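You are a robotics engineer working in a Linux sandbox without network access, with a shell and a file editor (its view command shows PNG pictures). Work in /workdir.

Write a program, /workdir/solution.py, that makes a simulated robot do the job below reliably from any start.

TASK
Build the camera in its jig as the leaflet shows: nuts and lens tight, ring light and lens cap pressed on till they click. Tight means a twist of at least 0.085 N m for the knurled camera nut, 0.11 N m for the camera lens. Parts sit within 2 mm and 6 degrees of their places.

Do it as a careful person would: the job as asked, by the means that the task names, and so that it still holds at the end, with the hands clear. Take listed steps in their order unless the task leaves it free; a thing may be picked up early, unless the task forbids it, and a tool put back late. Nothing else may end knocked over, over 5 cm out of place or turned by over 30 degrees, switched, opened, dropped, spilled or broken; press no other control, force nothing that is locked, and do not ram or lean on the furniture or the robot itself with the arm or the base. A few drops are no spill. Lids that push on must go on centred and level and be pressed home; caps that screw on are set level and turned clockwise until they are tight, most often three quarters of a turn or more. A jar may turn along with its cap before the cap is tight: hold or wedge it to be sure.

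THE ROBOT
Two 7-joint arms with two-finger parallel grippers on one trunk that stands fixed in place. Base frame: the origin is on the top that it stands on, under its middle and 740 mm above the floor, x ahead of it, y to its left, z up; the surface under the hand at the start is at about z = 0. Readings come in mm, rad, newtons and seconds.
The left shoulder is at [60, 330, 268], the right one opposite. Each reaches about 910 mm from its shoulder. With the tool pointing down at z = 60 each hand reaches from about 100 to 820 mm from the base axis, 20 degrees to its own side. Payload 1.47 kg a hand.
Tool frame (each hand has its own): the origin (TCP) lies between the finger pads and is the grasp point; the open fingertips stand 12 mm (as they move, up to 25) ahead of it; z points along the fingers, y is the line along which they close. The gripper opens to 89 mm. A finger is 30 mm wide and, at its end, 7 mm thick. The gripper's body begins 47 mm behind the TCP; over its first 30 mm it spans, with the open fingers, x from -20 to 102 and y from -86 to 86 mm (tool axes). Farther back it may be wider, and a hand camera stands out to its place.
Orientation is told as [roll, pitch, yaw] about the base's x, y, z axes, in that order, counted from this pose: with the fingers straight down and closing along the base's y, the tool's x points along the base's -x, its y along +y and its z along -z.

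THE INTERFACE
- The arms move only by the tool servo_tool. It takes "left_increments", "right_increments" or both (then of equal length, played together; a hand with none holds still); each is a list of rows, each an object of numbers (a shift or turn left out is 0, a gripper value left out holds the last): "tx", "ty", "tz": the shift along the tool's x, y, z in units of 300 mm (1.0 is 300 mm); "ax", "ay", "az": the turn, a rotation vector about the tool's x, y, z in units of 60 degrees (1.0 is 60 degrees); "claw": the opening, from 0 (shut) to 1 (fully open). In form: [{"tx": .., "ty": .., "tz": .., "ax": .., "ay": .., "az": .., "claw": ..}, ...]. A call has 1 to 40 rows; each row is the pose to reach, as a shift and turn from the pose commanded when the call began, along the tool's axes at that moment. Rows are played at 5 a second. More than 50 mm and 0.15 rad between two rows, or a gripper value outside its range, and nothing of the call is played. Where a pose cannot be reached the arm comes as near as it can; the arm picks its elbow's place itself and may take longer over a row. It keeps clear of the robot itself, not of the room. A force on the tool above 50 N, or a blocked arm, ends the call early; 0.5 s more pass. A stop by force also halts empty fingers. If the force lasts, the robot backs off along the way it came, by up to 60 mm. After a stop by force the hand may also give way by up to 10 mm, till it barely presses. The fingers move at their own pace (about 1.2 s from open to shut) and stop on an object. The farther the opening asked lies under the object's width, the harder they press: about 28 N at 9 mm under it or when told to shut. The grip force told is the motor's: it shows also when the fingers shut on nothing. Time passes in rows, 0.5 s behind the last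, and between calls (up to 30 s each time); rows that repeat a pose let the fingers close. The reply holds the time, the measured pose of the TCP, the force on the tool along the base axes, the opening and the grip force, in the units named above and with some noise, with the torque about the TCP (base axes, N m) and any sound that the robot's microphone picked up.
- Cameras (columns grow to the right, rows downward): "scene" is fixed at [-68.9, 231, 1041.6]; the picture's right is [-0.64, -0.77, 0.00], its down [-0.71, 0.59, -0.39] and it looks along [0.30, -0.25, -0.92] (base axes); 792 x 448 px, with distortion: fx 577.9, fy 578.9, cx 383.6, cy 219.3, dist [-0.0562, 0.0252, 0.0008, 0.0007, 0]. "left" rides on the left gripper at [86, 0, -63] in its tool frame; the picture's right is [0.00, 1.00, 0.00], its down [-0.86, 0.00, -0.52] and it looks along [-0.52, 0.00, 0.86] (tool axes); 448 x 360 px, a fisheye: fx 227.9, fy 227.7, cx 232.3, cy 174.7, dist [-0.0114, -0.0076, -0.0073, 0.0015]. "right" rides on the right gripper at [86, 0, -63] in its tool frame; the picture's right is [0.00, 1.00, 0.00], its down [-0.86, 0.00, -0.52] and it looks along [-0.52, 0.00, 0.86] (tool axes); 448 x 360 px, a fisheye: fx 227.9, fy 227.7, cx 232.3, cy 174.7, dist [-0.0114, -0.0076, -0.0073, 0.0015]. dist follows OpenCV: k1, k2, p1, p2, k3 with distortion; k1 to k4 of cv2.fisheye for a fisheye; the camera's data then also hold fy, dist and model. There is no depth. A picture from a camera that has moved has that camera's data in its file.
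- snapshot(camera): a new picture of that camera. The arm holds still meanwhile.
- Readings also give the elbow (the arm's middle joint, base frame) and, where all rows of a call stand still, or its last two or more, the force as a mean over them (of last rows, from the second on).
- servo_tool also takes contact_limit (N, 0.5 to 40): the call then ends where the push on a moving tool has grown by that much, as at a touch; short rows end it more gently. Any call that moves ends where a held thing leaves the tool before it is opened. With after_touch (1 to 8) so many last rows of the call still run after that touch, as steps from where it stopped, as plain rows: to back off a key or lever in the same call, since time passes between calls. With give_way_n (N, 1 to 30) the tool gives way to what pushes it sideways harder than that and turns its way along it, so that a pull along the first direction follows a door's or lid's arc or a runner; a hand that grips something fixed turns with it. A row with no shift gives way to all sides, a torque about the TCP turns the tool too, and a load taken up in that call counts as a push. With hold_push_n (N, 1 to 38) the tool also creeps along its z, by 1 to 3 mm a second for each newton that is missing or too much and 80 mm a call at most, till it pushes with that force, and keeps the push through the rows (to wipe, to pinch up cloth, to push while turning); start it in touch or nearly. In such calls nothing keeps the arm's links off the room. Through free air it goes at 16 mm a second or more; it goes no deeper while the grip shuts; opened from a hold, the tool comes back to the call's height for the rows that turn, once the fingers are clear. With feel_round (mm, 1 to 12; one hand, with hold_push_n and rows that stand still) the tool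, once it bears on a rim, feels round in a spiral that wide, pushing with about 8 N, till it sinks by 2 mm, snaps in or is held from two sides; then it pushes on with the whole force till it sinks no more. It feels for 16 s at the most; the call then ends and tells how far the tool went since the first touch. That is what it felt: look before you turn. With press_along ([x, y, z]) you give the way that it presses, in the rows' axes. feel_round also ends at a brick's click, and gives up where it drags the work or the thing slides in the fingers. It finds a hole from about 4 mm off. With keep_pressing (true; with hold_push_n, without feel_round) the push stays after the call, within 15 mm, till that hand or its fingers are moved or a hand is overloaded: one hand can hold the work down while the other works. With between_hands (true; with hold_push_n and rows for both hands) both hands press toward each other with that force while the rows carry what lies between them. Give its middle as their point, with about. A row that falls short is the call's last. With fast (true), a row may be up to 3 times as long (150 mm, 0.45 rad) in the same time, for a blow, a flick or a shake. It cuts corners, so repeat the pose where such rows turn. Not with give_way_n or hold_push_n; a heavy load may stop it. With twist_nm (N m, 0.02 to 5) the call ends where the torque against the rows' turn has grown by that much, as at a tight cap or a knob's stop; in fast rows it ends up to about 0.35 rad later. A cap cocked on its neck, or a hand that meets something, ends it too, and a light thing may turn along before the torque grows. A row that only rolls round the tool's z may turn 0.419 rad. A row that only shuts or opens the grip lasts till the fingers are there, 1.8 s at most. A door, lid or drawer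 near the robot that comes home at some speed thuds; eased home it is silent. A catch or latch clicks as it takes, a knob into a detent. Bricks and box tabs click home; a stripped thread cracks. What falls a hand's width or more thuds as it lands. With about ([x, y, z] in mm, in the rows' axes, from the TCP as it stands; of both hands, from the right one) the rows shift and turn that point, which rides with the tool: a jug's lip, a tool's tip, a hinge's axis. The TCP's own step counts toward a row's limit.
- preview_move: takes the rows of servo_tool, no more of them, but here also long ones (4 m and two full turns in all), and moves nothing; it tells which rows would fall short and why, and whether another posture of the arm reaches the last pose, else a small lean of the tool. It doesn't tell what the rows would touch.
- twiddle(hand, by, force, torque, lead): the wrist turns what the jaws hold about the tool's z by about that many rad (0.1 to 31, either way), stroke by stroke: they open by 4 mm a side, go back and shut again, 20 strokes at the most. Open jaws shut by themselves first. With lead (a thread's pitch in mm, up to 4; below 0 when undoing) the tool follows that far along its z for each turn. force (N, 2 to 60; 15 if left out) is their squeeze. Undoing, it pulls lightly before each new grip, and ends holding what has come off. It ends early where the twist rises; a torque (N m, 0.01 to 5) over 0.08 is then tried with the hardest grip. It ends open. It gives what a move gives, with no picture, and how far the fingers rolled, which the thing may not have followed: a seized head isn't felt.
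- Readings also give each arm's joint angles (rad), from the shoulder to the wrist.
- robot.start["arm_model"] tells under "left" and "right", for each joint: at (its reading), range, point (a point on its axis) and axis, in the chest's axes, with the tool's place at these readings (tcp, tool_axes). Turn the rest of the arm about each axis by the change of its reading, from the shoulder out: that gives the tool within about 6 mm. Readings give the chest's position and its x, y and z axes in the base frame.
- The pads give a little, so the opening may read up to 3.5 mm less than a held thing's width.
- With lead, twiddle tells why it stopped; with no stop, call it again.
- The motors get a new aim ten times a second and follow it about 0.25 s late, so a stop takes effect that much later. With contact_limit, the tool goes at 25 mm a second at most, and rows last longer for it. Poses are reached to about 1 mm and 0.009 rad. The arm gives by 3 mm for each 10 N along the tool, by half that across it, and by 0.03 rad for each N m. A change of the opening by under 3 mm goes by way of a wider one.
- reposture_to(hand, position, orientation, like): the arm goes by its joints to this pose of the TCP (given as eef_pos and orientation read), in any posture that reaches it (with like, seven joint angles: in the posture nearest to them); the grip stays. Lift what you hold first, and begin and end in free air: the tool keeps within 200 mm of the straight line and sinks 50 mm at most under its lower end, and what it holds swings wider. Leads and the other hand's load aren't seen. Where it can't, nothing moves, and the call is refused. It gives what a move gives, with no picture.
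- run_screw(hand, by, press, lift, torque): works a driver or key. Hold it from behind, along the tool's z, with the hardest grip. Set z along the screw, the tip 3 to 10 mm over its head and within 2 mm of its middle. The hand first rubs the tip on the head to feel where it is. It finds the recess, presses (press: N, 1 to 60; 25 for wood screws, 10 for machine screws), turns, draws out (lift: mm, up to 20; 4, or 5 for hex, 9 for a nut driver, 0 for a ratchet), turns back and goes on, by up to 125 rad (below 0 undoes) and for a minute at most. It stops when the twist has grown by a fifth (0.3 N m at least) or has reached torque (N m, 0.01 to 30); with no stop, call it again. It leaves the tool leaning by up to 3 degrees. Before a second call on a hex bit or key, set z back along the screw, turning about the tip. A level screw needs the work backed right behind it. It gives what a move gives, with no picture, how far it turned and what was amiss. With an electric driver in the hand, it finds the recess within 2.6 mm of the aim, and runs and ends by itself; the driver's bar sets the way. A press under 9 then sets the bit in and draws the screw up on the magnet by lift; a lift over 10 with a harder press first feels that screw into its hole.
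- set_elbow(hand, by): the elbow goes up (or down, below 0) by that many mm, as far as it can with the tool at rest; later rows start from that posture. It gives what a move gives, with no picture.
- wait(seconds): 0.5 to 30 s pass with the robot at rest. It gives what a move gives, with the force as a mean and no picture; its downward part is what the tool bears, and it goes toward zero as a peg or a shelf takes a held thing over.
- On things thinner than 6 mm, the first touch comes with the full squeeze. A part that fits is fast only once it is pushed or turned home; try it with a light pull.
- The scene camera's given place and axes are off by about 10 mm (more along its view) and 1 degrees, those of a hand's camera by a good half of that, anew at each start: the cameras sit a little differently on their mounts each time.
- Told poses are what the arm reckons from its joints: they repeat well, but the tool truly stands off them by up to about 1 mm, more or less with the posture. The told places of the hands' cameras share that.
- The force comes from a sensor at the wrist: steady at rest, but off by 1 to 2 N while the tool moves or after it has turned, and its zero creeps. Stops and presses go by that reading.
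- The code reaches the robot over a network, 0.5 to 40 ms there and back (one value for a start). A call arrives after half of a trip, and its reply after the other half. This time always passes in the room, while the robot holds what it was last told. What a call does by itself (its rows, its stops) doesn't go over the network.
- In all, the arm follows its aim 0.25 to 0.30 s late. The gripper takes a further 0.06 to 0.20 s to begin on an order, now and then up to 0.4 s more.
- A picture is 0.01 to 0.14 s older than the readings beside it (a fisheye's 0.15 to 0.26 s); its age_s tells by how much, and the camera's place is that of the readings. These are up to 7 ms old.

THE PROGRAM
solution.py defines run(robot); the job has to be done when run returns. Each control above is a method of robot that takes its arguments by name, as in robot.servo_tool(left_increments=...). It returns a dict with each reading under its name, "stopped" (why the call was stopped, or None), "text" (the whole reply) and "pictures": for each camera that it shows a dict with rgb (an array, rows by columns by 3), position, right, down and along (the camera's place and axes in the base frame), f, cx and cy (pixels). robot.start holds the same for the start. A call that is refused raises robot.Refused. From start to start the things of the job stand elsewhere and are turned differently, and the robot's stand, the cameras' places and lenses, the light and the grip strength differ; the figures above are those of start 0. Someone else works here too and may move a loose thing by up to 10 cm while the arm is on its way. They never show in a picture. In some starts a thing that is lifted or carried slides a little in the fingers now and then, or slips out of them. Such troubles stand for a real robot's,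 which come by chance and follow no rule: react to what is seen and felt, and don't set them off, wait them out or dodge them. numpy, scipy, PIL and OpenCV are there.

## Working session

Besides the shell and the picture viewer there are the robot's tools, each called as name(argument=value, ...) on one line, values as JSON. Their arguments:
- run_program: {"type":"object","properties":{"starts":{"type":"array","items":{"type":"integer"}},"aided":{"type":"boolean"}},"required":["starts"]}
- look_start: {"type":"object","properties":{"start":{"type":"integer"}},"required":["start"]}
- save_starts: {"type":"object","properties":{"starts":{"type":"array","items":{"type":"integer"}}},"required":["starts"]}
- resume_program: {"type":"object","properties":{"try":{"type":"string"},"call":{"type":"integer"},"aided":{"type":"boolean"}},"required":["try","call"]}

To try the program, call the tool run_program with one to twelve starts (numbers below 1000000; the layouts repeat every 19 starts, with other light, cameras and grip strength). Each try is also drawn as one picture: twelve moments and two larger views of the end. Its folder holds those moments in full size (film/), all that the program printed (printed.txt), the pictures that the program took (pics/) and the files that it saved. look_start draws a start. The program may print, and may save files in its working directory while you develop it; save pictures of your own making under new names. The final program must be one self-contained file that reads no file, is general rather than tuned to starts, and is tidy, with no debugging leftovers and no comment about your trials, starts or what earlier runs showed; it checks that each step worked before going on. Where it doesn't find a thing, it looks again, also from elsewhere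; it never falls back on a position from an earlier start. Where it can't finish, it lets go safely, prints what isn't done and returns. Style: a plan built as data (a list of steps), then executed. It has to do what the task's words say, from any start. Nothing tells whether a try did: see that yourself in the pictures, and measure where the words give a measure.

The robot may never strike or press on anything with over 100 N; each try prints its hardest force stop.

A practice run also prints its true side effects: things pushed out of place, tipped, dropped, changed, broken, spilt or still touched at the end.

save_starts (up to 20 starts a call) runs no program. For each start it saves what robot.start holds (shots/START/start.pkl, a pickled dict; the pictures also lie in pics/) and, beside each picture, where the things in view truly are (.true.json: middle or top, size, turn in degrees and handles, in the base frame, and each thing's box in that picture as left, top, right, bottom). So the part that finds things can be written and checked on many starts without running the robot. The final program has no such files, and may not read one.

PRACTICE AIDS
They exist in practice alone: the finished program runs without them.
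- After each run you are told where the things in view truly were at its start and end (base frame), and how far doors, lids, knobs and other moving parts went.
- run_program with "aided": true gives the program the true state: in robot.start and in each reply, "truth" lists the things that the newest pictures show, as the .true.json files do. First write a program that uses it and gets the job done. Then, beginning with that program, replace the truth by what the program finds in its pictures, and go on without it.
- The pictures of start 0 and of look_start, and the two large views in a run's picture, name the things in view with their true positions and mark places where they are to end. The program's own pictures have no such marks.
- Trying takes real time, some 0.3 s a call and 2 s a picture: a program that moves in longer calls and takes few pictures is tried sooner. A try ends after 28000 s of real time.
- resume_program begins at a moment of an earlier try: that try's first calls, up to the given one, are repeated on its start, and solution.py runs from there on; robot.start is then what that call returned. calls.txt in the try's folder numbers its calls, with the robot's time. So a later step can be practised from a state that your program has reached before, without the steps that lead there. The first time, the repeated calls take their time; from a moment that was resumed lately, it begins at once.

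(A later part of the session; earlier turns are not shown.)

View /workdir/pics/m0.png

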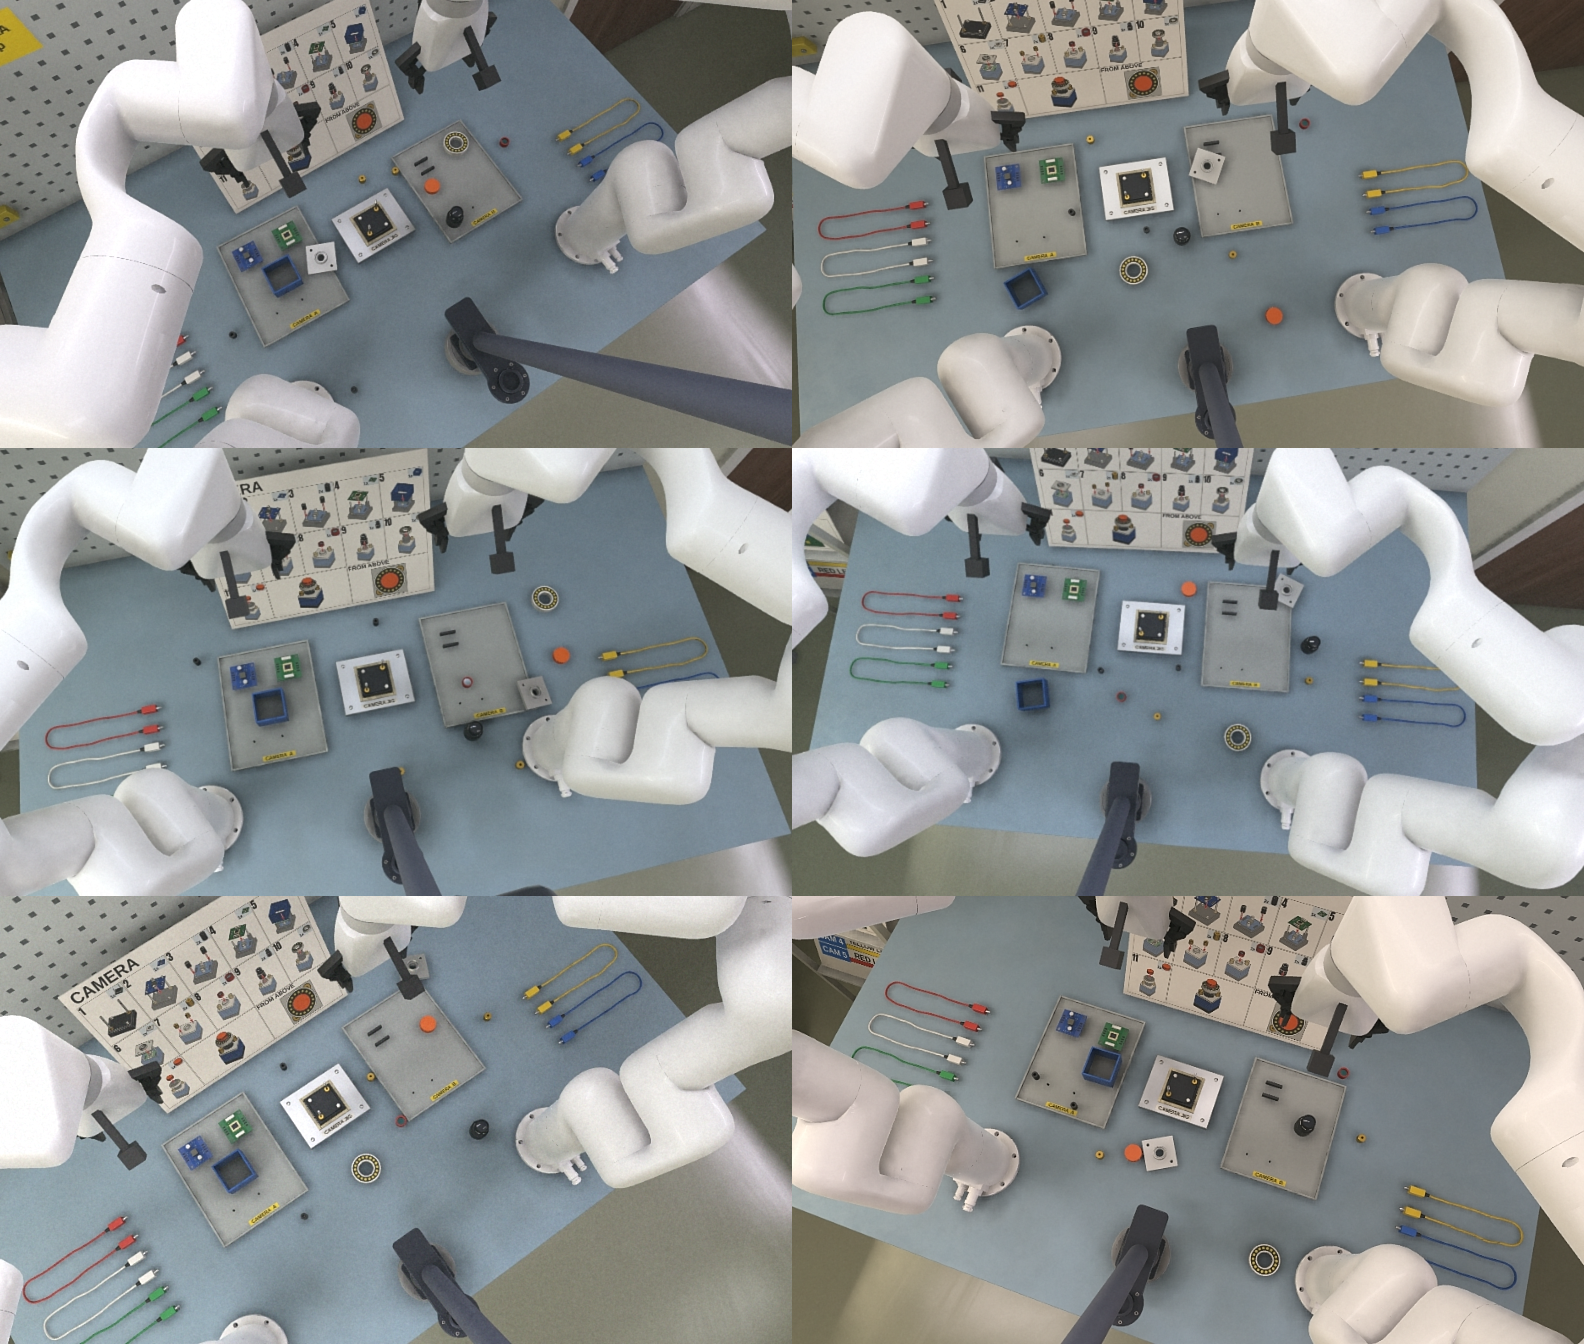

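View /workdir/pics/m1.png

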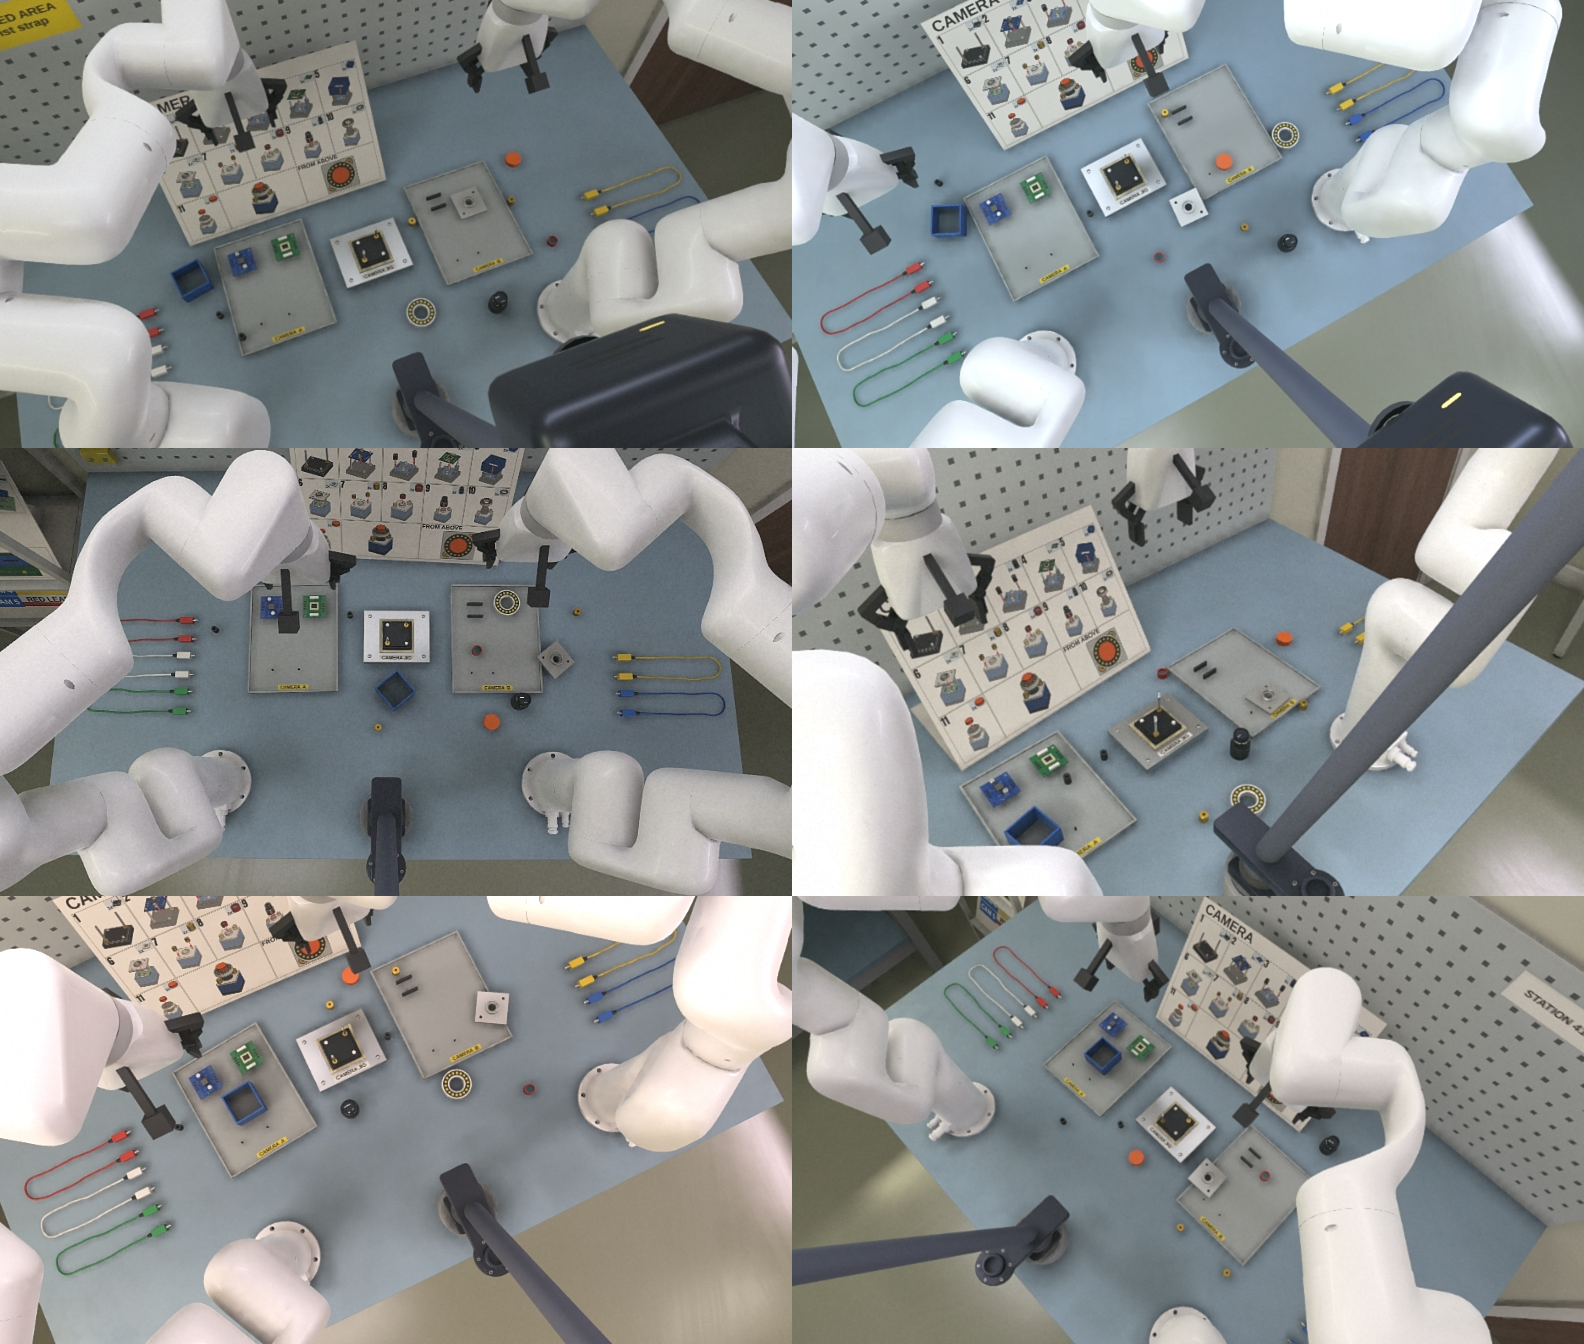

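View /workdir/pics/m2.png

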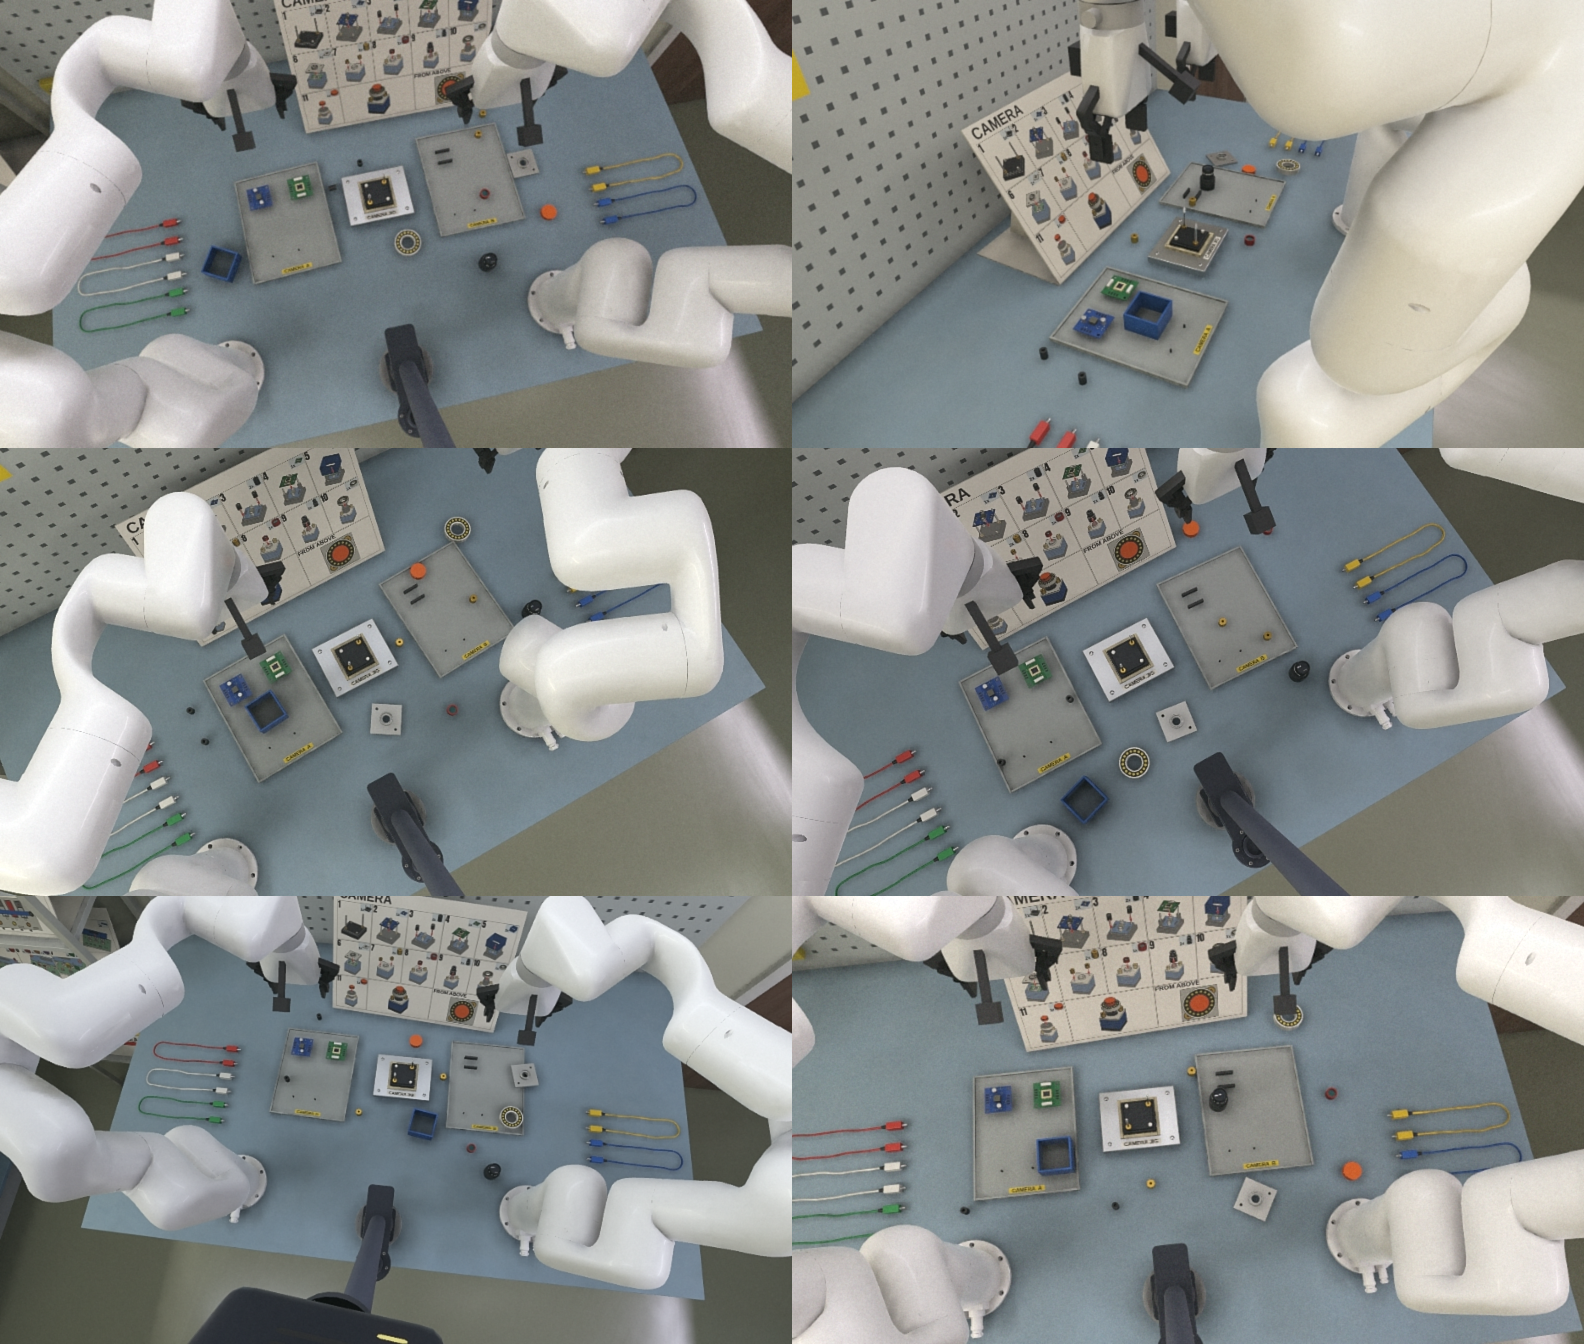

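```bash
cd /workdir; python3 -c "
import json,collections
D=collections.defaultdict(list)
for s in range(19):
    seen={}
    for c in ['scene','left','right']:
        for t in json.load(open(f'shots/{s}/pics/000_{c}.true.json'))['things']:
            seen[(t['name'],tuple(t['centre']))]=t
    for (n,c),t in sorted(seen.items()):
        D[n].append('%d:(%d,%d,%d|%d%s)'%(s,*c,t['yaw'],' t%d'%t['tilt'] if t['tilt'] else ''))
for n,v in D.items(): print(n,' '.join(v))
"
```

```text
board spacer 0:(263,153,8|-112) 0:(443,153,8|68) 1:(51,226,8|96) 1:(256,372,8|113) 2:(271,72,8|104) 2:(327,212,13|73) 3:(368,317,8|106) 3:(379,-47,8|-36) 4:(256,79,8|-32) 4:(274,-83,8|115) 5:(205,126,8|-52) 5:(466,3,8|-10) 6:(212,212,13|-112) 6:(244,304,13|-109) 7:(231,259,13|-17) 7:(288,290,8|-146) 8:(273,121,8|-109) 8:(471,357,8|69) 9:(370,358,8|41) 9:(402,77,8|-160) 10:(320,104,13|17) 10:(325,30,8|-125) 11:(342,-9,8|-176) 11:(357,411,8|-56) 12:(191,157,8|58) 12:(272,63,8|-83) 13:(395,70,6|-176 t90) 13:(438,1,8|-172) 14:(383,223,8|-125) 14:(459,206,8|166) 15:(295,259,8|33) 15:(362,259,8|149) 16:(246,316,13|81) 16:(290,158,13|157) 17:(321,263,13|80) 17:(502,212,8|105) 18:(156,84,8|65) 18:(174,342,8|-24)
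camera back 0:(355,80,47|-90) 1:(305,30,47|-90) 2:(355,80,47|-90) 3:(255,-20,47|-90) 4:(355,-20,47|-90) 5:(355,-20,47|-90) 6:(305,30,47|-90) 7:(305,-20,47|-90) 8:(305,30,47|-90) 9:(355,-20,47|-90) 10:(305,-70,47|-90) 11:(355,80,47|-90) 12:(355,-20,47|-90) 13:(355,-20,47|-90) 14:(355,-120,47|-90) 15:(305,-70,47|-90) 16:(305,30,47|-90) 17:(355,-20,47|-90) 18:(305,30,47|-90)
camera board tray 0:(355,285,8|-90) 1:(315,236,8|-92) 2:(355,285,8|-90) 3:(255,185,8|-90) 4:(365,199,8|-91) 5:(355,185,8|-90) 6:(305,235,8|-90) 7:(312,178,8|-90) 9:(354,193,8|-89) 10:(308,153,8|-91) 12:(364,204,8|-88) 13:(342,177,8|-87) 15:(296,116,8|-87) 16:(305,235,8|-90) 17:(346,197,8|-92) 18:(305,235,8|-90)
camera jig 0:(355,80,11|-90) 4:(355,-20,11|-90) 6:(305,30,11|-90) 8:(305,30,11|-90) 11:(355,80,11|-90) 13:(355,-20,11|-90) 14:(355,-120,11|-90) 15:(305,-70,11|-90) 17:(355,-20,11|-90)
camera lens 0:(124,-180,25|-4) 1:(228,-117,30|-7) 2:(247,5,25|-115) 3:(121,-183,25|91) 4:(343,-357,25|-44) 5:(151,-231,25|-50) 6:(313,-208,30|57) 7:(122,-206,25|-138) 8:(38,-186,25|-148) 9:(222,-268,25|-129) 10:(186,-148,25|-77) 11:(248,112,25|156) 12:(546,-284,25|143) 13:(166,-208,25|-101) 14:(396,-330,30|35) 15:(222,-426,25|112) 16:(133,-234,25|-129) 17:(145,-244,25|128) 18:(321,-114,30|-6)
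camera optics tray 0:(365,-136,8|-92) 1:(305,-175,8|-90) 2:(355,-125,8|-90) 3:(255,-225,8|-90) 4:(355,-225,8|-90) 5:(355,-225,8|-90) 7:(305,-225,8|-90) 9:(355,-225,8|-90) 10:(305,-275,8|-90) 11:(355,-125,8|-90) 12:(355,-225,8|-90) 13:(356,-222,8|-90) 14:(355,-325,8|-90) 16:(294,-172,8|-92) 17:(355,-225,8|-90) 18:(305,-175,8|-90)
camera shell 0:(200,292,17|155) 1:(303,237,22|-92) 2:(192,316,17|-68) 3:(243,185,22|-90) 4:(193,213,17|-167) 5:(343,185,22|-90) 6:(299,187,22|-178) 7:(370,322,17|11) 8:(388,368,17|64) 9:(242,-17,17|130) 10:(261,198,22|-80) 11:(340,280,22|-84) 12:(352,204,22|-88) 13:(276,319,17|62) 14:(343,85,22|-90) 15:(287,128,22|-174) 16:(117,213,17|18) 17:(239,-77,17|81) 18:(250,179,22|-180)
front plate 0:(509,-200,11|-110 t8) 1:(299,155,15|156 t5) 2:(378,-66,18|-116 t10) 3:(171,-319,15|-176 t17) 4:(460,-303,16|-23) 5:(494,-323,11|64 t10) 6:(181,30,7|29) 7:(337,-244,12|90) 8:(192,-53,11|176 t9) 9:(309,-346,12|38 t7) 10:(236,-271,12|-85) 11:(305,-205,15|58 t5) 12:(318,-148,14|-178 t6) 13:(364,-345,7|-179) 14:(409,-466,7|-46) 15:(170,-67,7|-31) 16:(162,7,7|-7) 17:(392,-316,16|102) 18:(142,-156,7|60)
infrared filter 0:(251,8,6|-23) 1:(321,-316,6|-52) 2:(440,-280,6|19) 3:(218,-196,11|-13) 4:(204,31,6|-154) 5:(249,-121,6|151) 6:(444,-254,6|-105) 7:(201,-365,6|177) 8:(133,44,6|46) 9:(327,-184,11|-93) 10:(412,-168,6|-41) 11:(140,-199,6|118) 12:(404,-230,11|162) 13:(311,-243,11|-143) 14:(256,-181,6|19) 15:(125,-188,6|-175) 16:(410,-333,6|144) 17:(197,-195,6|40) 18:(317,-322,6|-97)
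knurled camera nut 0:(148,53,8|-35) 0:(235,52,8|-19) 1:(386,-74,8|99) 1:(407,-4,8|4) 2:(197,-87,8|-50) 2:(470,158,8|142) 3:(42,-253,8|13) 3:(76,-32,8|-13) 4:(169,-48,8|105) 4:(268,-358,8|-149) 5:(324,-383,8|129) 5:(353,-123,8|-115) 6:(141,133,8|-70) 6:(328,-317,8|163) 7:(311,-328,8|18) 7:(339,-120,8|-113) 8:(105,-130,8|-116) 8:(382,-104,13|-78) 9:(170,17,8|74) 9:(411,-397,8|-159) 10:(130,-16,8|-169) 10:(182,-306,8|-5) 11:(442,63,8|-68) 11:(446,-76,13|-57) 12:(207,-179,8|46) 12:(208,-303,8|-62) 13:(448,-266,13|24) 13:(497,-291,8|140) 14:(401,-253,13|-155) 14:(460,-100,8|108) 15:(291,-162,8|-96) 15:(300,-336,13|19) 16:(220,-218,13|163) 16:(284,-158,13|-150) 17:(255,77,8|158) 17:(368,-118,8|-177) 18:(187,20,8|112) 18:(386,-74,8|114)
lens cap 0:(453,65,6|-8) 1:(314,-120,11|-133) 2:(69,-146,6|176) 3:(235,-394,6|125) 4:(449,-93,6|-129) 5:(377,-276,11|-105) 6:(165,76,6|163) 7:(400,-376,6|136) 8:(238,-159,11|68) 9:(182,-210,6|88) 10:(328,-418,6|65) 11:(477,3,6|-170) 12:(246,-13,6|179) 13:(244,-365,6|13) 14:(332,-433,6|104) 15:(405,-267,11|171) 16:(483,-201,6|166) 17:(459,-43,6|-129) 18:(172,-332,6|-133)
power board 0:(417,329,21|-90) 1:(379,278,21|-92) 2:(417,329,21|-90) 3:(317,229,21|-90) 4:(428,241,21|-91) 5:(417,229,21|-90) 6:(367,279,21|-90) 7:(374,222,21|-90) 8:(367,279,21|-90) 9:(415,239,21|-89) 10:(371,196,21|-91) 11:(409,331,21|-84) 12:(425,251,21|-88) 13:(402,224,21|-87) 14:(417,129,21|-90) 15:(356,163,21|-87) 16:(367,279,21|-90) 17:(409,239,21|-92) 18:(367,279,21|-90)
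ring light 0:(203,-65,6|6) 1:(372,-221,11|-97) 2:(196,108,6|18) 3:(360,-398,6|-38) 4:(139,-216,6|107) 5:(213,-16,6|-98) 6:(60,-207,6|3) 7:(159,-66,6|-163) 8:(228,-295,6|-61) 9:(428,-249,11|-85) 10:(107,-87,6|92) 11:(206,-83,6|93) 12:(456,-382,6|-89) 13:(243,-60,6|5) 14:(252,-484,6|19) 15:(449,-387,6|-141) 16:(133,108,6|29) 17:(280,-285,11|-30) 18:(480,-270,6|7)
sensor board 0:(417,241,18|-90) 1:(376,190,18|-92) 2:(417,241,18|-90) 3:(317,141,18|-90) 4:(425,153,18|-91) 5:(417,141,18|-90) 6:(367,191,18|-90) 7:(374,134,18|-90) 8:(367,191,18|-90) 9:(418,151,18|-89) 10:(369,108,18|-91) 11:(418,243,18|-84) 12:(428,163,18|-88) 13:(407,137,18|-87) 14:(417,41,18|-90) 15:(360,75,18|-87) 16:(367,191,18|-90) 17:(407,151,18|-92) 18:(367,191,18|-90)
camera leaflet 1:(578,51,133|-89) 2:(634,155,133|-90) 3:(520,31,133|-90) 5:(615,28,133|-89) 6:(565,0,133|-89) 7:(546,103,133|-90) 8:(565,4,133|-90) 9:(620,-30,133|-93) 10:(562,22,133|-87) 11:(627,166,133|-92) 12:(617,-5,133|-87) 14:(605,-152,133|-94) 15:(571,-19,133|-89) 16:(555,55,133|-89) 18:(570,24,133|-86)
red plug 8:(340,469,7|-180 t90)
```

```bash
cd /workdir; grep -o '{"name": "camera leaflet[^}]*}' shots/2/pics/000_scene.true.json; mkdir -p dev; cat > dev/base0.py <<'EOF'
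import math, time, pickle
import numpy as np, cv2
from scipy.spatial.transform import Rotation as Rot
DOWN = np.diag([-1.0, 1.0, -1.0])
def rot(rpy): return Rot.from_euler('xyz', rpy).as_matrix() @ DOWN
def rpy_of(R): return Rot.from_matrix(R @ DOWN).as_euler('xyz')
class Arm:
    def __init__(s, robot, side):
        s.r, s.side = robot, side
        s.take(robot.start); s.p, s.R = s.mp.copy(), s.mR.copy(); s.claw = 1.0
    def take(s, rep):
        s.rep = rep
        s.mp = np.array(rep[s.side + '_eef_pos'], float); s.mR = rot(rep[s.side + '_orientation'])
    def row(s, p, R, claw=None):
        d = s.R.T @ (np.asarray(p, float) - s.p) / 300
        a = Rot.from_matrix(s.R.T @ R).as_rotvec() / math.radians(60)
        r = dict(tx=d[0], ty=d[1], tz=d[2], ax=a[0], ay=a[1], az=a[2])
        r = {k: float(v) for k, v in r.items()}
        if claw is not None: r['claw'] = float(claw)
        return r
    def go(s, p, R=None, claw=None, step=40, astep=0.13, hold=1, **kw):
        p = np.asarray(p, float); R = s.R if R is None else R
        p0, R0 = s.p.copy(), s.R.copy()
        rv = Rot.from_matrix(R0.T @ R).as_rotvec()
        n = max(1, int(math.ceil(max(np.linalg.norm(p - p0) / step, np.linalg.norm(rv) / astep))))
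        poses = [(p0 + (p - p0) * (i / n), R0 @ Rot.from_rotvec(rv * i / n).as_matrix()) for i in range(1, n + 1)] + [(p, R)] * hold
        while poses:
            ch, poses = poses[:40], poses[40:]
            rep = getattr(s.r, 'servo_tool')(**{s.side + '_increments': [s.row(a, b, claw) for a, b in ch]}, **kw)
            s.take(rep)
            if rep['stopped']:
                s.p, s.R = s.mp.copy(), s.mR.copy(); print('stopped', rep['stopped']); break
            s.p, s.R = ch[-1][0].copy(), ch[-1][1].copy()
        return rep
    def snap(s):
        rep = s.r.snapshot(camera=s.side); s.take(rep)
        return rep['pictures'][s.side] if 'pictures' in rep and s.side in rep['pictures'] else rep
CAM = np.array([86., 0, -63])
EOF
cat dev/base0.py > solution.py; cat >> solution.py <<'EOF'
def run(robot):
    L = Arm(robot, 'left'); Rr = Arm(robot, 'right')
    t0 = time.time()
    rep = Rr.go([385, -250, 350])
    print(time.time() - t0, rep['text'], rep.keys(), {k: type(v) for k, v in rep['pictures'].items()})
    t0 = time.time()
    rep = robot.snapshot(camera='left')
    print(time.time() - t0, rep['text'], rep.keys(), rep['pictures'].keys())
    R = rot([0, -0.35, 0])
    for z, x in [(280, 560), (200, 510)]:
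        for y in [290, 200, 110, 20]:
            rep = L.go([x, y, z], R)
            print(rep['text'][:200]); print(np.round(L.mp - L.p, 2), np.round(Rot.from_matrix(L.R.T @ L.mR).as_rotvec(), 4))
            L.snap()
    L.go([400, 250, 300], rot([0, 0, 0]))
EOF
```

```text
{"name": "camera leaflet", "centre": [634.0, 155.0, 133.0], "size": [420.0, 193.0, 265.0], "yaw": -90.0, "tilt": 0, "foot_top_z": [0.0, 265.0], "box": [134, -16, 396, 119]}
```

run_program(starts=[2])

```text
start 2: the program crashed; ended at 4 s after 4 calls; force stops 0; side effects: none; picture: runs/002_start2/film.png
truly, at the start (base frame, mm): power board middle [417.0, 329.0, 21.0], turned -90.0 degrees; board spacer middle [327.0, 212.0, 13.0], turned 73.0 degrees; board spacer middle [271.0, 72.0, 8.0], turned 104.0 degrees; sensor board middle [417.0, 241.0, 18.0], turned -90.0 degrees; camera shell middle [192.0, 316.0, 17.0], turned -68.0 degrees; front plate middle [378.0, -66.0, 18.0], turned -116.0 degrees; infrared filter middle [440.0, -280.0, 6.0], turned 19.0 degrees; knurled camera nut middle [197.0, -87.0, 8.0], turned -50.0 degrees; knurled camera nut middle [470.0, 158.0, 8.0], turned 142.0 degrees; camera lens middle [247.0, 5.0, 25.0], turned -115.0 degrees; ring light middle [196.0, 108.0, 6.0], turned 18.0 degrees; lens cap middle [69.0, -146.0, 6.0], turned 176.0 degrees; camera board tray middle [355.0, 285.0, 8.0], turned -90.0 degrees; camera optics tray middle [355.0, -125.0, 8.0], turned -90.0 degrees; camera back middle [355.0, 80.0, 47.0], turned -90.0 degrees; camera leaflet middle [634.0, 155.0, 133.0], turned -90.0 degrees
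truly, at the end (base frame, mm): power board middle [417.0, 329.0, 21.0], turned -90.0 degrees; board spacer middle [327.0, 212.0, 13.0], turned 73.0 degrees; board spacer middle [271.0, 72.0, 8.0], turned 104.0 degrees; sensor board middle [417.0, 241.0, 18.0], turned -90.0 degrees; camera shell middle [192.0, 316.0, 17.0], turned -68.0 degrees; front plate middle [378.0, -66.0, 18.0], turned -116.0 degrees; infrared filter middle [440.0, -280.0, 6.0], turned 19.0 degrees; knurled camera nut middle [197.0, -87.0, 8.0], turned -50.0 degrees; knurled camera nut middle [470.0, 158.0, 8.0], turned 142.0 degrees; camera lens middle [247.0, 5.0, 25.0], turned -115.0 degrees; ring light middle [196.0, 108.0, 6.0], turned 18.0 degrees; lens cap middle [69.0, -146.0, 6.0], turned 176.0 degrees; camera leaflet middle [634.0, 155.0, 133.0], turned -90.0 degrees; camera board tray middle [355.0, 285.0, 8.0], turned -90.0 degrees; camera optics tray middle [355.0, -125.0, 8.0], turned -90.0 degrees; yellow plug middle [315.0, -389.0, 7.0], turned 0.0 degrees
1.1344037055969238 t: 1.6
left_eef_pos: [369.7, 277.5, 344.1]
left_orientation: [0.003, 0.0, 0.0]
left_force: [0.3, -0.1, -0.5]
left_wrist_torque: [0.01, 0.04, -0.01]
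left_finger_gap: 88.8
left_grasp_force: 0.1
left_joint angles: [1.115, -0.75, -0.621, 2.194, -0.41, 1.597, -2.52]
left_elbow: [13.0, 495.0, 510.9]
right_eef_pos: [385.2, -250.0, 349.6]
right_orientation: [0.0, 0.0, 0.0]
right_force: [0.0, 0.0, 0.1]
right_wrist_torque: [-0.01, -0.01, 0.0]
right_finger_gap: 88.8
right_grasp_force: 0.0
right_joint angles: [0.923, -0.571, -0.492, 2.14, -0.258, 1.518, -2.628]
right_elbow: [7.9, -440.0, 540.1]
right joints allow a turn about the tool's z of: [6.283, -1.571]
chest position: [0.0, -0.1, 268.0]
chest axes: [[1.0, -0.0001, 0.0], [0.0001, 1.0, 0.0], [0.0, 0.0, 1.0]] dict_keys(['stopped', 'text', 't', 'left_eef_pos', 'left_orientation', 'left_force', 'left_wrist_torque', 'left_finger_gap', 'left_grasp_force', 'left_joint angles', 'left_elbow', 'right_eef_pos', 'right_orientation', 'right_force', 'right_wrist_torque', 'right_finger_gap', 'right_grasp_force', 'right_joint angles', 'right_elbow', "right joints allow a turn about the tool's z of", 'chest position', 'chest axes', 'pictures']) {}
1.3140277862548828 taken dict_keys(['stopped', 'text', 'taken', 'pictures']) dict_keys(['left'])
t: 3.6
left_eef_pos: [559.9, 289.7, 280.0]
left_orientation: [0.0, -0.349, 0.002]
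left_force: [0.6, 0.2, -0.3]
left_wrist_torque: [-0.03, 0.06, -0.02]
left_finger_gap: 88.8
left_grasp_force: 0.1
left_
[-0.1 -0.3  0. ] [-0.0007  0.001  -0.0019]
Traceback (most recent call last):
  File "solution.py", line 52, in run
    L.snap()
    ~~~~~~^^
  File "solution.py", line 36, in snap
    rep = s.r.snapshot(camera=s.side); s.take(rep)
                                       ~~~~~~^^^^^
  File "solution.py", line 13, in take
    s.mp = np.array(rep[s.side + '_eef_pos'], float); s.mR = rot(rep[s.side + '_orientation'])
                    ~~~^^^^^^^^^^^^^^^^^^^^^
KeyError: 'left_eef_pos'
```

```bash
cd /workdir; sed -i 's/rep = s.r.snapshot(camera=s.side); s.take(rep)/rep = s.r.snapshot(camera=s.side)/' dev/base0.py; cat dev/base0.py > solution.py; cat >> solution.py <<'EOF'
def run(robot):
    L = Arm(robot, 'left'); Rr = Arm(robot, 'right')
    rep = Rr.go([385, -250, 350])
    R = rot([0, -0.35, 0])
    for z, x in [(250, 585), (170, 535)]:
        for y in [290, 200, 110, 20]:
            rep = L.go([x, y, z], R)
            print(np.round(L.mp - L.p, 2), np.round(Rot.from_matrix(L.R.T @ L.mR).as_rotvec(), 4))
            L.snap()
    L.go([400, 250, 300], rot([0, 0, 0]))
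EOF
```

```text
(no output)
```

run_program(starts=[2])

```text
start 2: the program ran to its end; ended at 17 s after 18 calls; force stops 0; side effects: none; picture: runs/003_start2/film.png
truly, at the start (base frame, mm): power board middle [417.0, 329.0, 21.0], turned -90.0 degrees; board spacer middle [327.0, 212.0, 13.0], turned 73.0 degrees; board spacer middle [271.0, 72.0, 8.0], turned 104.0 degrees; sensor board middle [417.0, 241.0, 18.0], turned -90.0 degrees; camera shell middle [192.0, 316.0, 17.0], turned -68.0 degrees; front plate middle [378.0, -66.0, 18.0], turned -116.0 degrees; infrared filter middle [440.0, -280.0, 6.0], turned 19.0 degrees; knurled camera nut middle [197.0, -87.0, 8.0], turned -50.0 degrees; knurled camera nut middle [470.0, 158.0, 8.0], turned 142.0 degrees; camera lens middle [247.0, 5.0, 25.0], turned -115.0 degrees; ring light middle [196.0, 108.0, 6.0], turned 18.0 degrees; lens cap middle [69.0, -146.0, 6.0], turned 176.0 degrees; camera board tray middle [355.0, 285.0, 8.0], turned -90.0 degrees; camera optics tray middle [355.0, -125.0, 8.0], turned -90.0 degrees; camera back middle [355.0, 80.0, 47.0], turned -90.0 degrees; camera leaflet middle [634.0, 155.0, 133.0], turned -90.0 degrees
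truly, at the end (base frame, mm): power board middle [417.0, 329.0, 21.0], turned -90.0 degrees; board spacer middle [327.0, 212.0, 13.0], turned 73.0 degrees; board spacer middle [271.0, 72.0, 8.0], turned 104.0 degrees; sensor board middle [417.0, 241.0, 18.0], turned -90.0 degrees; camera shell middle [192.0, 316.0, 17.0], turned -68.0 degrees; front plate middle [378.0, -66.0, 18.0], turned -116.0 degrees; infrared filter middle [440.0, -280.0, 6.0], turned 19.0 degrees; knurled camera nut middle [197.0, -87.0, 8.0], turned -50.0 degrees; knurled camera nut middle [470.0, 158.0, 8.0], turned 142.0 degrees; camera lens middle [247.0, 5.0, 25.0], turned -115.0 degrees; ring light middle [196.0, 108.0, 6.0], turned 18.0 degrees; lens cap middle [69.0, -146.0, 6.0], turned 176.0 degrees; camera board tray middle [355.0, 285.0, 8.0], turned -90.0 degrees; camera back middle [355.0, 80.0, 47.0], turned -90.0 degrees; camera leaflet middle [634.0, 155.0, 133.0], turned -90.0 degrees; camera jig middle [355.0, 80.0, 11.0], turned -90.0 degrees
[0.2 0.2 0.5] [ 0.0013  0.001  -0.0019]
[ 0.  -0.8  0.9] [ 0.0013 -0.001  -0.0019]
[ 0.  -0.3 -0.4] [ 0.0007  0.001  -0.0009]
[-0.5 -0.3 -0.1] [ 0.0007  0.001  -0.0009]
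[-0.4 -0.1 -0.1] [ 0.0033 -0.001  -0.0019]
[ 0.2 -0.6  0.2] [ 0.0013 -0.001  -0.0019]
[ 0.1 -0.7  0.2] [ 0.0013 -0.001  -0.0019]
[-0.4 -0.4 -0.3] [ 0.002  0.001 -0.   ]
```

```bash
cd /workdir; ls runs/003_start2 runs/003_start2/pics; cat runs/003_start2/calls.txt | head -5; cat > dev/util.py <<'EOF'
import json, glob, cv2, numpy as np
def load(path):
    d = json.load(open(path[:-4] + '.json'))
    d['rgb'] = cv2.imread(path)[:, :, ::-1].copy()
    for k in ('position', 'right', 'down', 'along', 'dist'): d[k] = np.array(d[k], float)
    return d
def proj(pic, P):
    P = np.asarray(P, float) - pic['position']
    x, y, z = P @ pic['right'], P @ pic['down'], P @ pic['along']
    k = pic['dist']
    if pic['model'] == 'fisheye':
        r = np.hypot(x, y) + 1e-9; t = np.arctan2(r, z); t2 = t * t
        s = t * (1 + t2 * (k[0] + t2 * (k[1] + t2 * (k[2] + t2 * k[3])))) / r
        return np.stack([pic['cx'] + pic['f'] * x * s, pic['cy'] + pic['fy'] * y * s], -1)
    x, y = x / z, y / z; r2 = x * x + y * y; s = 1 + r2 * (k[0] + r2 * (k[1] + r2 * k[4]))
    return np.stack([pic['cx'] + pic['f'] * (x * s + 2 * k[2] * x * y + k[3] * (r2 + 2 * x * x)), pic['cy'] + pic['fy'] * (y * s + k[2] * (r2 + 2 * y * y) + 2 * k[3] * x * y)], -1)
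def plane(pic, o, u, v, w, h, res):
    a, b = np.meshgrid((np.arange(int(w / res)) + .5) * res - w / 2, (np.arange(int(h / res)) + .5) * res - h / 2)
    uv = proj(pic, np.asarray(o, float) + a[..., None] * np.asarray(u, float) + b[..., None] * np.asarray(v, float)).astype(np.float32)
    return cv2.remap(pic['rgb'], uv[..., 0], uv[..., 1], cv2.INTER_CUBIC)
def save(name, im): cv2.imwrite('/workdir/pics/' + name + '.png', np.ascontiguousarray(im[:, :, ::-1]) if im.ndim == 3 else im)
def tile(ims, n):
    h = max(i.shape[0] for i in ims); w = max(i.shape[1] for i in ims)
    ims = [np.pad(i, ((0, h - i.shape[0]), (0, w - i.shape[1]), (0, 0))) for i in ims]
    while len(ims) % n: ims.append(np.zeros_like(ims[0]))
    return np.vstack([np.hstack(ims[i:i + n]) for i in range(0, len(ims), n)])
def up(im, s): return cv2.resize(im, None, fx=s, fy=s, interpolation=cv2.INTER_CUBIC)
EOF
python3 -c "
import sys; sys.path.insert(0,'dev')
from util import *
fs=sorted(glob.glob('runs/003_start2/pics/*left.png'))
print(fs)
save('a',tile([load(f)['rgb'][::-1,::-1] for f in fs[-8:]],4))
"
```

```text
runs/003_start2:
calls.txt
film
film.png
pics
printed.txt
solution.py

runs/003_start2/pics:
000_left.json
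000_left.png
000_right.json
000_right.png
000_scene.json
000_scene.png
003_left.json
003_left.png
006_left.json
006_left.png
008_left.json
008_left.png
010_left.json
010_left.png
013_left.json
013_left.png
015_left.json
015_left.png
017_left.json
017_left.png
019_left.json
019_left.png
1 1.6 s servo_tool
2 3.5 s servo_tool
3 3.6 s snapshot
4 5.1 s servo_tool
5 5.2 s snapshot
['runs/003_start2/pics/000_left.png', 'runs/003_start2/pics/003_left.png', 'runs/003_start2/pics/006_left.png', 'runs/003_start2/pics/008_left.png', 'runs/003_start2/pics/010_left.png', 'runs/003_start2/pics/013_left.png', 'runs/003_start2/pics/015_left.png', 'runs/003_start2/pics/017_left.png', 'runs/003_start2/pics/019_left.png']
```

View /workdir/pics/a.png

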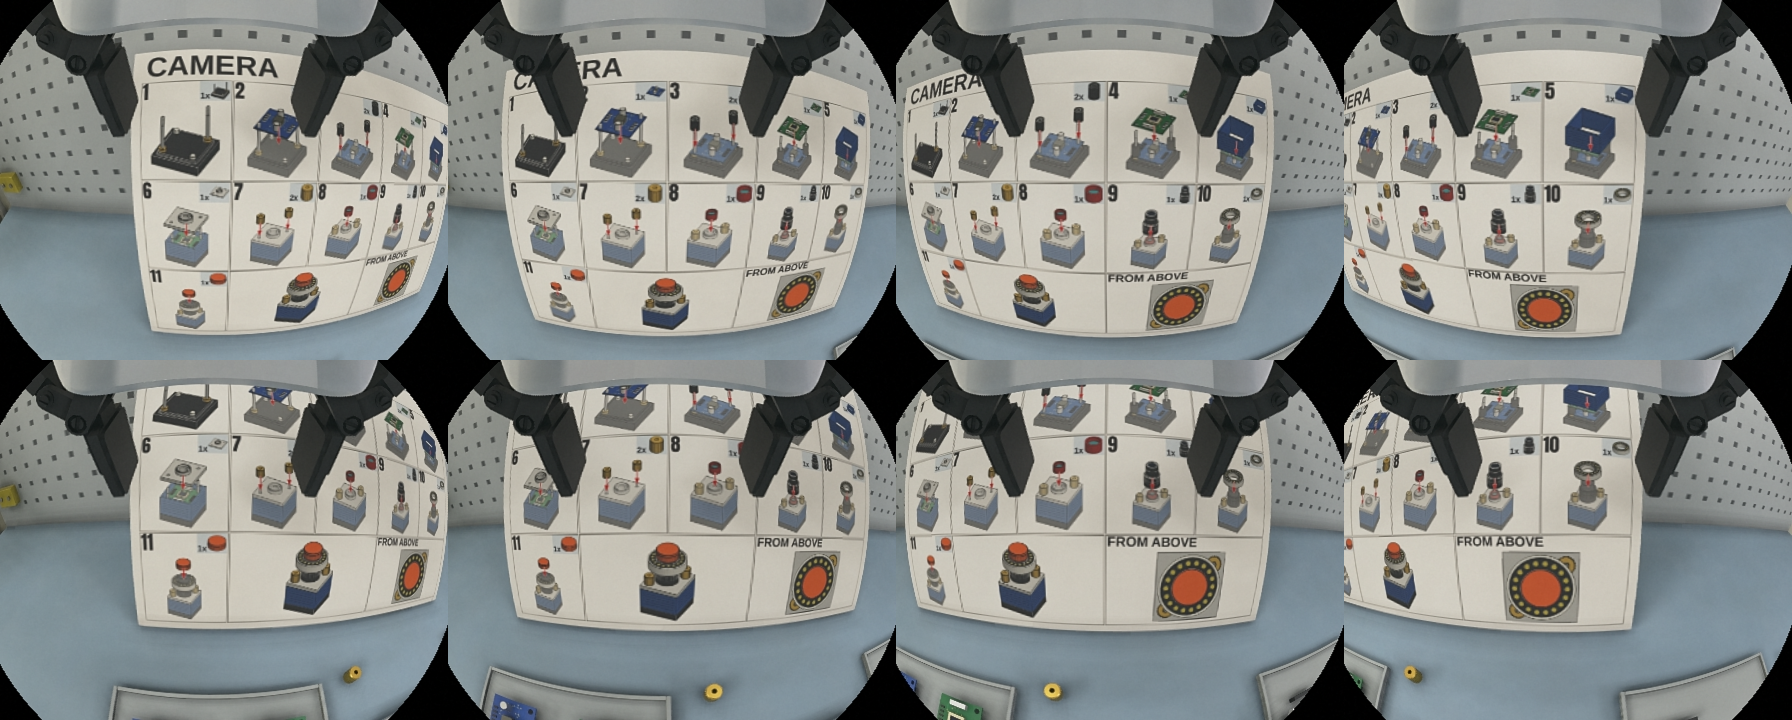

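```bash
cd /workdir; python3 -c "
import sys; sys.path.insert(0,'dev')
from util import *
g=lambda n:load(f'runs/003_start2/pics/{n:03d}_left.png')['rgb'][::-1,::-1]
ims=[g(3)[80:185,135:240],g(6)[80:185,130:235],g(6)[80:185,228:333],g(8)[80:185,205:310],g(10)[80:185,195:300],g(13)[75:180,135:240],g(15)[75:180,125:230],g(15)[75:180,215:320],g(17)[75:180,205:310],g(19)[75:180,195:300],g(15)[170:275,165:270],g(19)[170:275,145:250]]
save('a',tile([up(np.ascontiguousarray(i),4.2) for i in ims],4))
"
```

```text
(no output)
```

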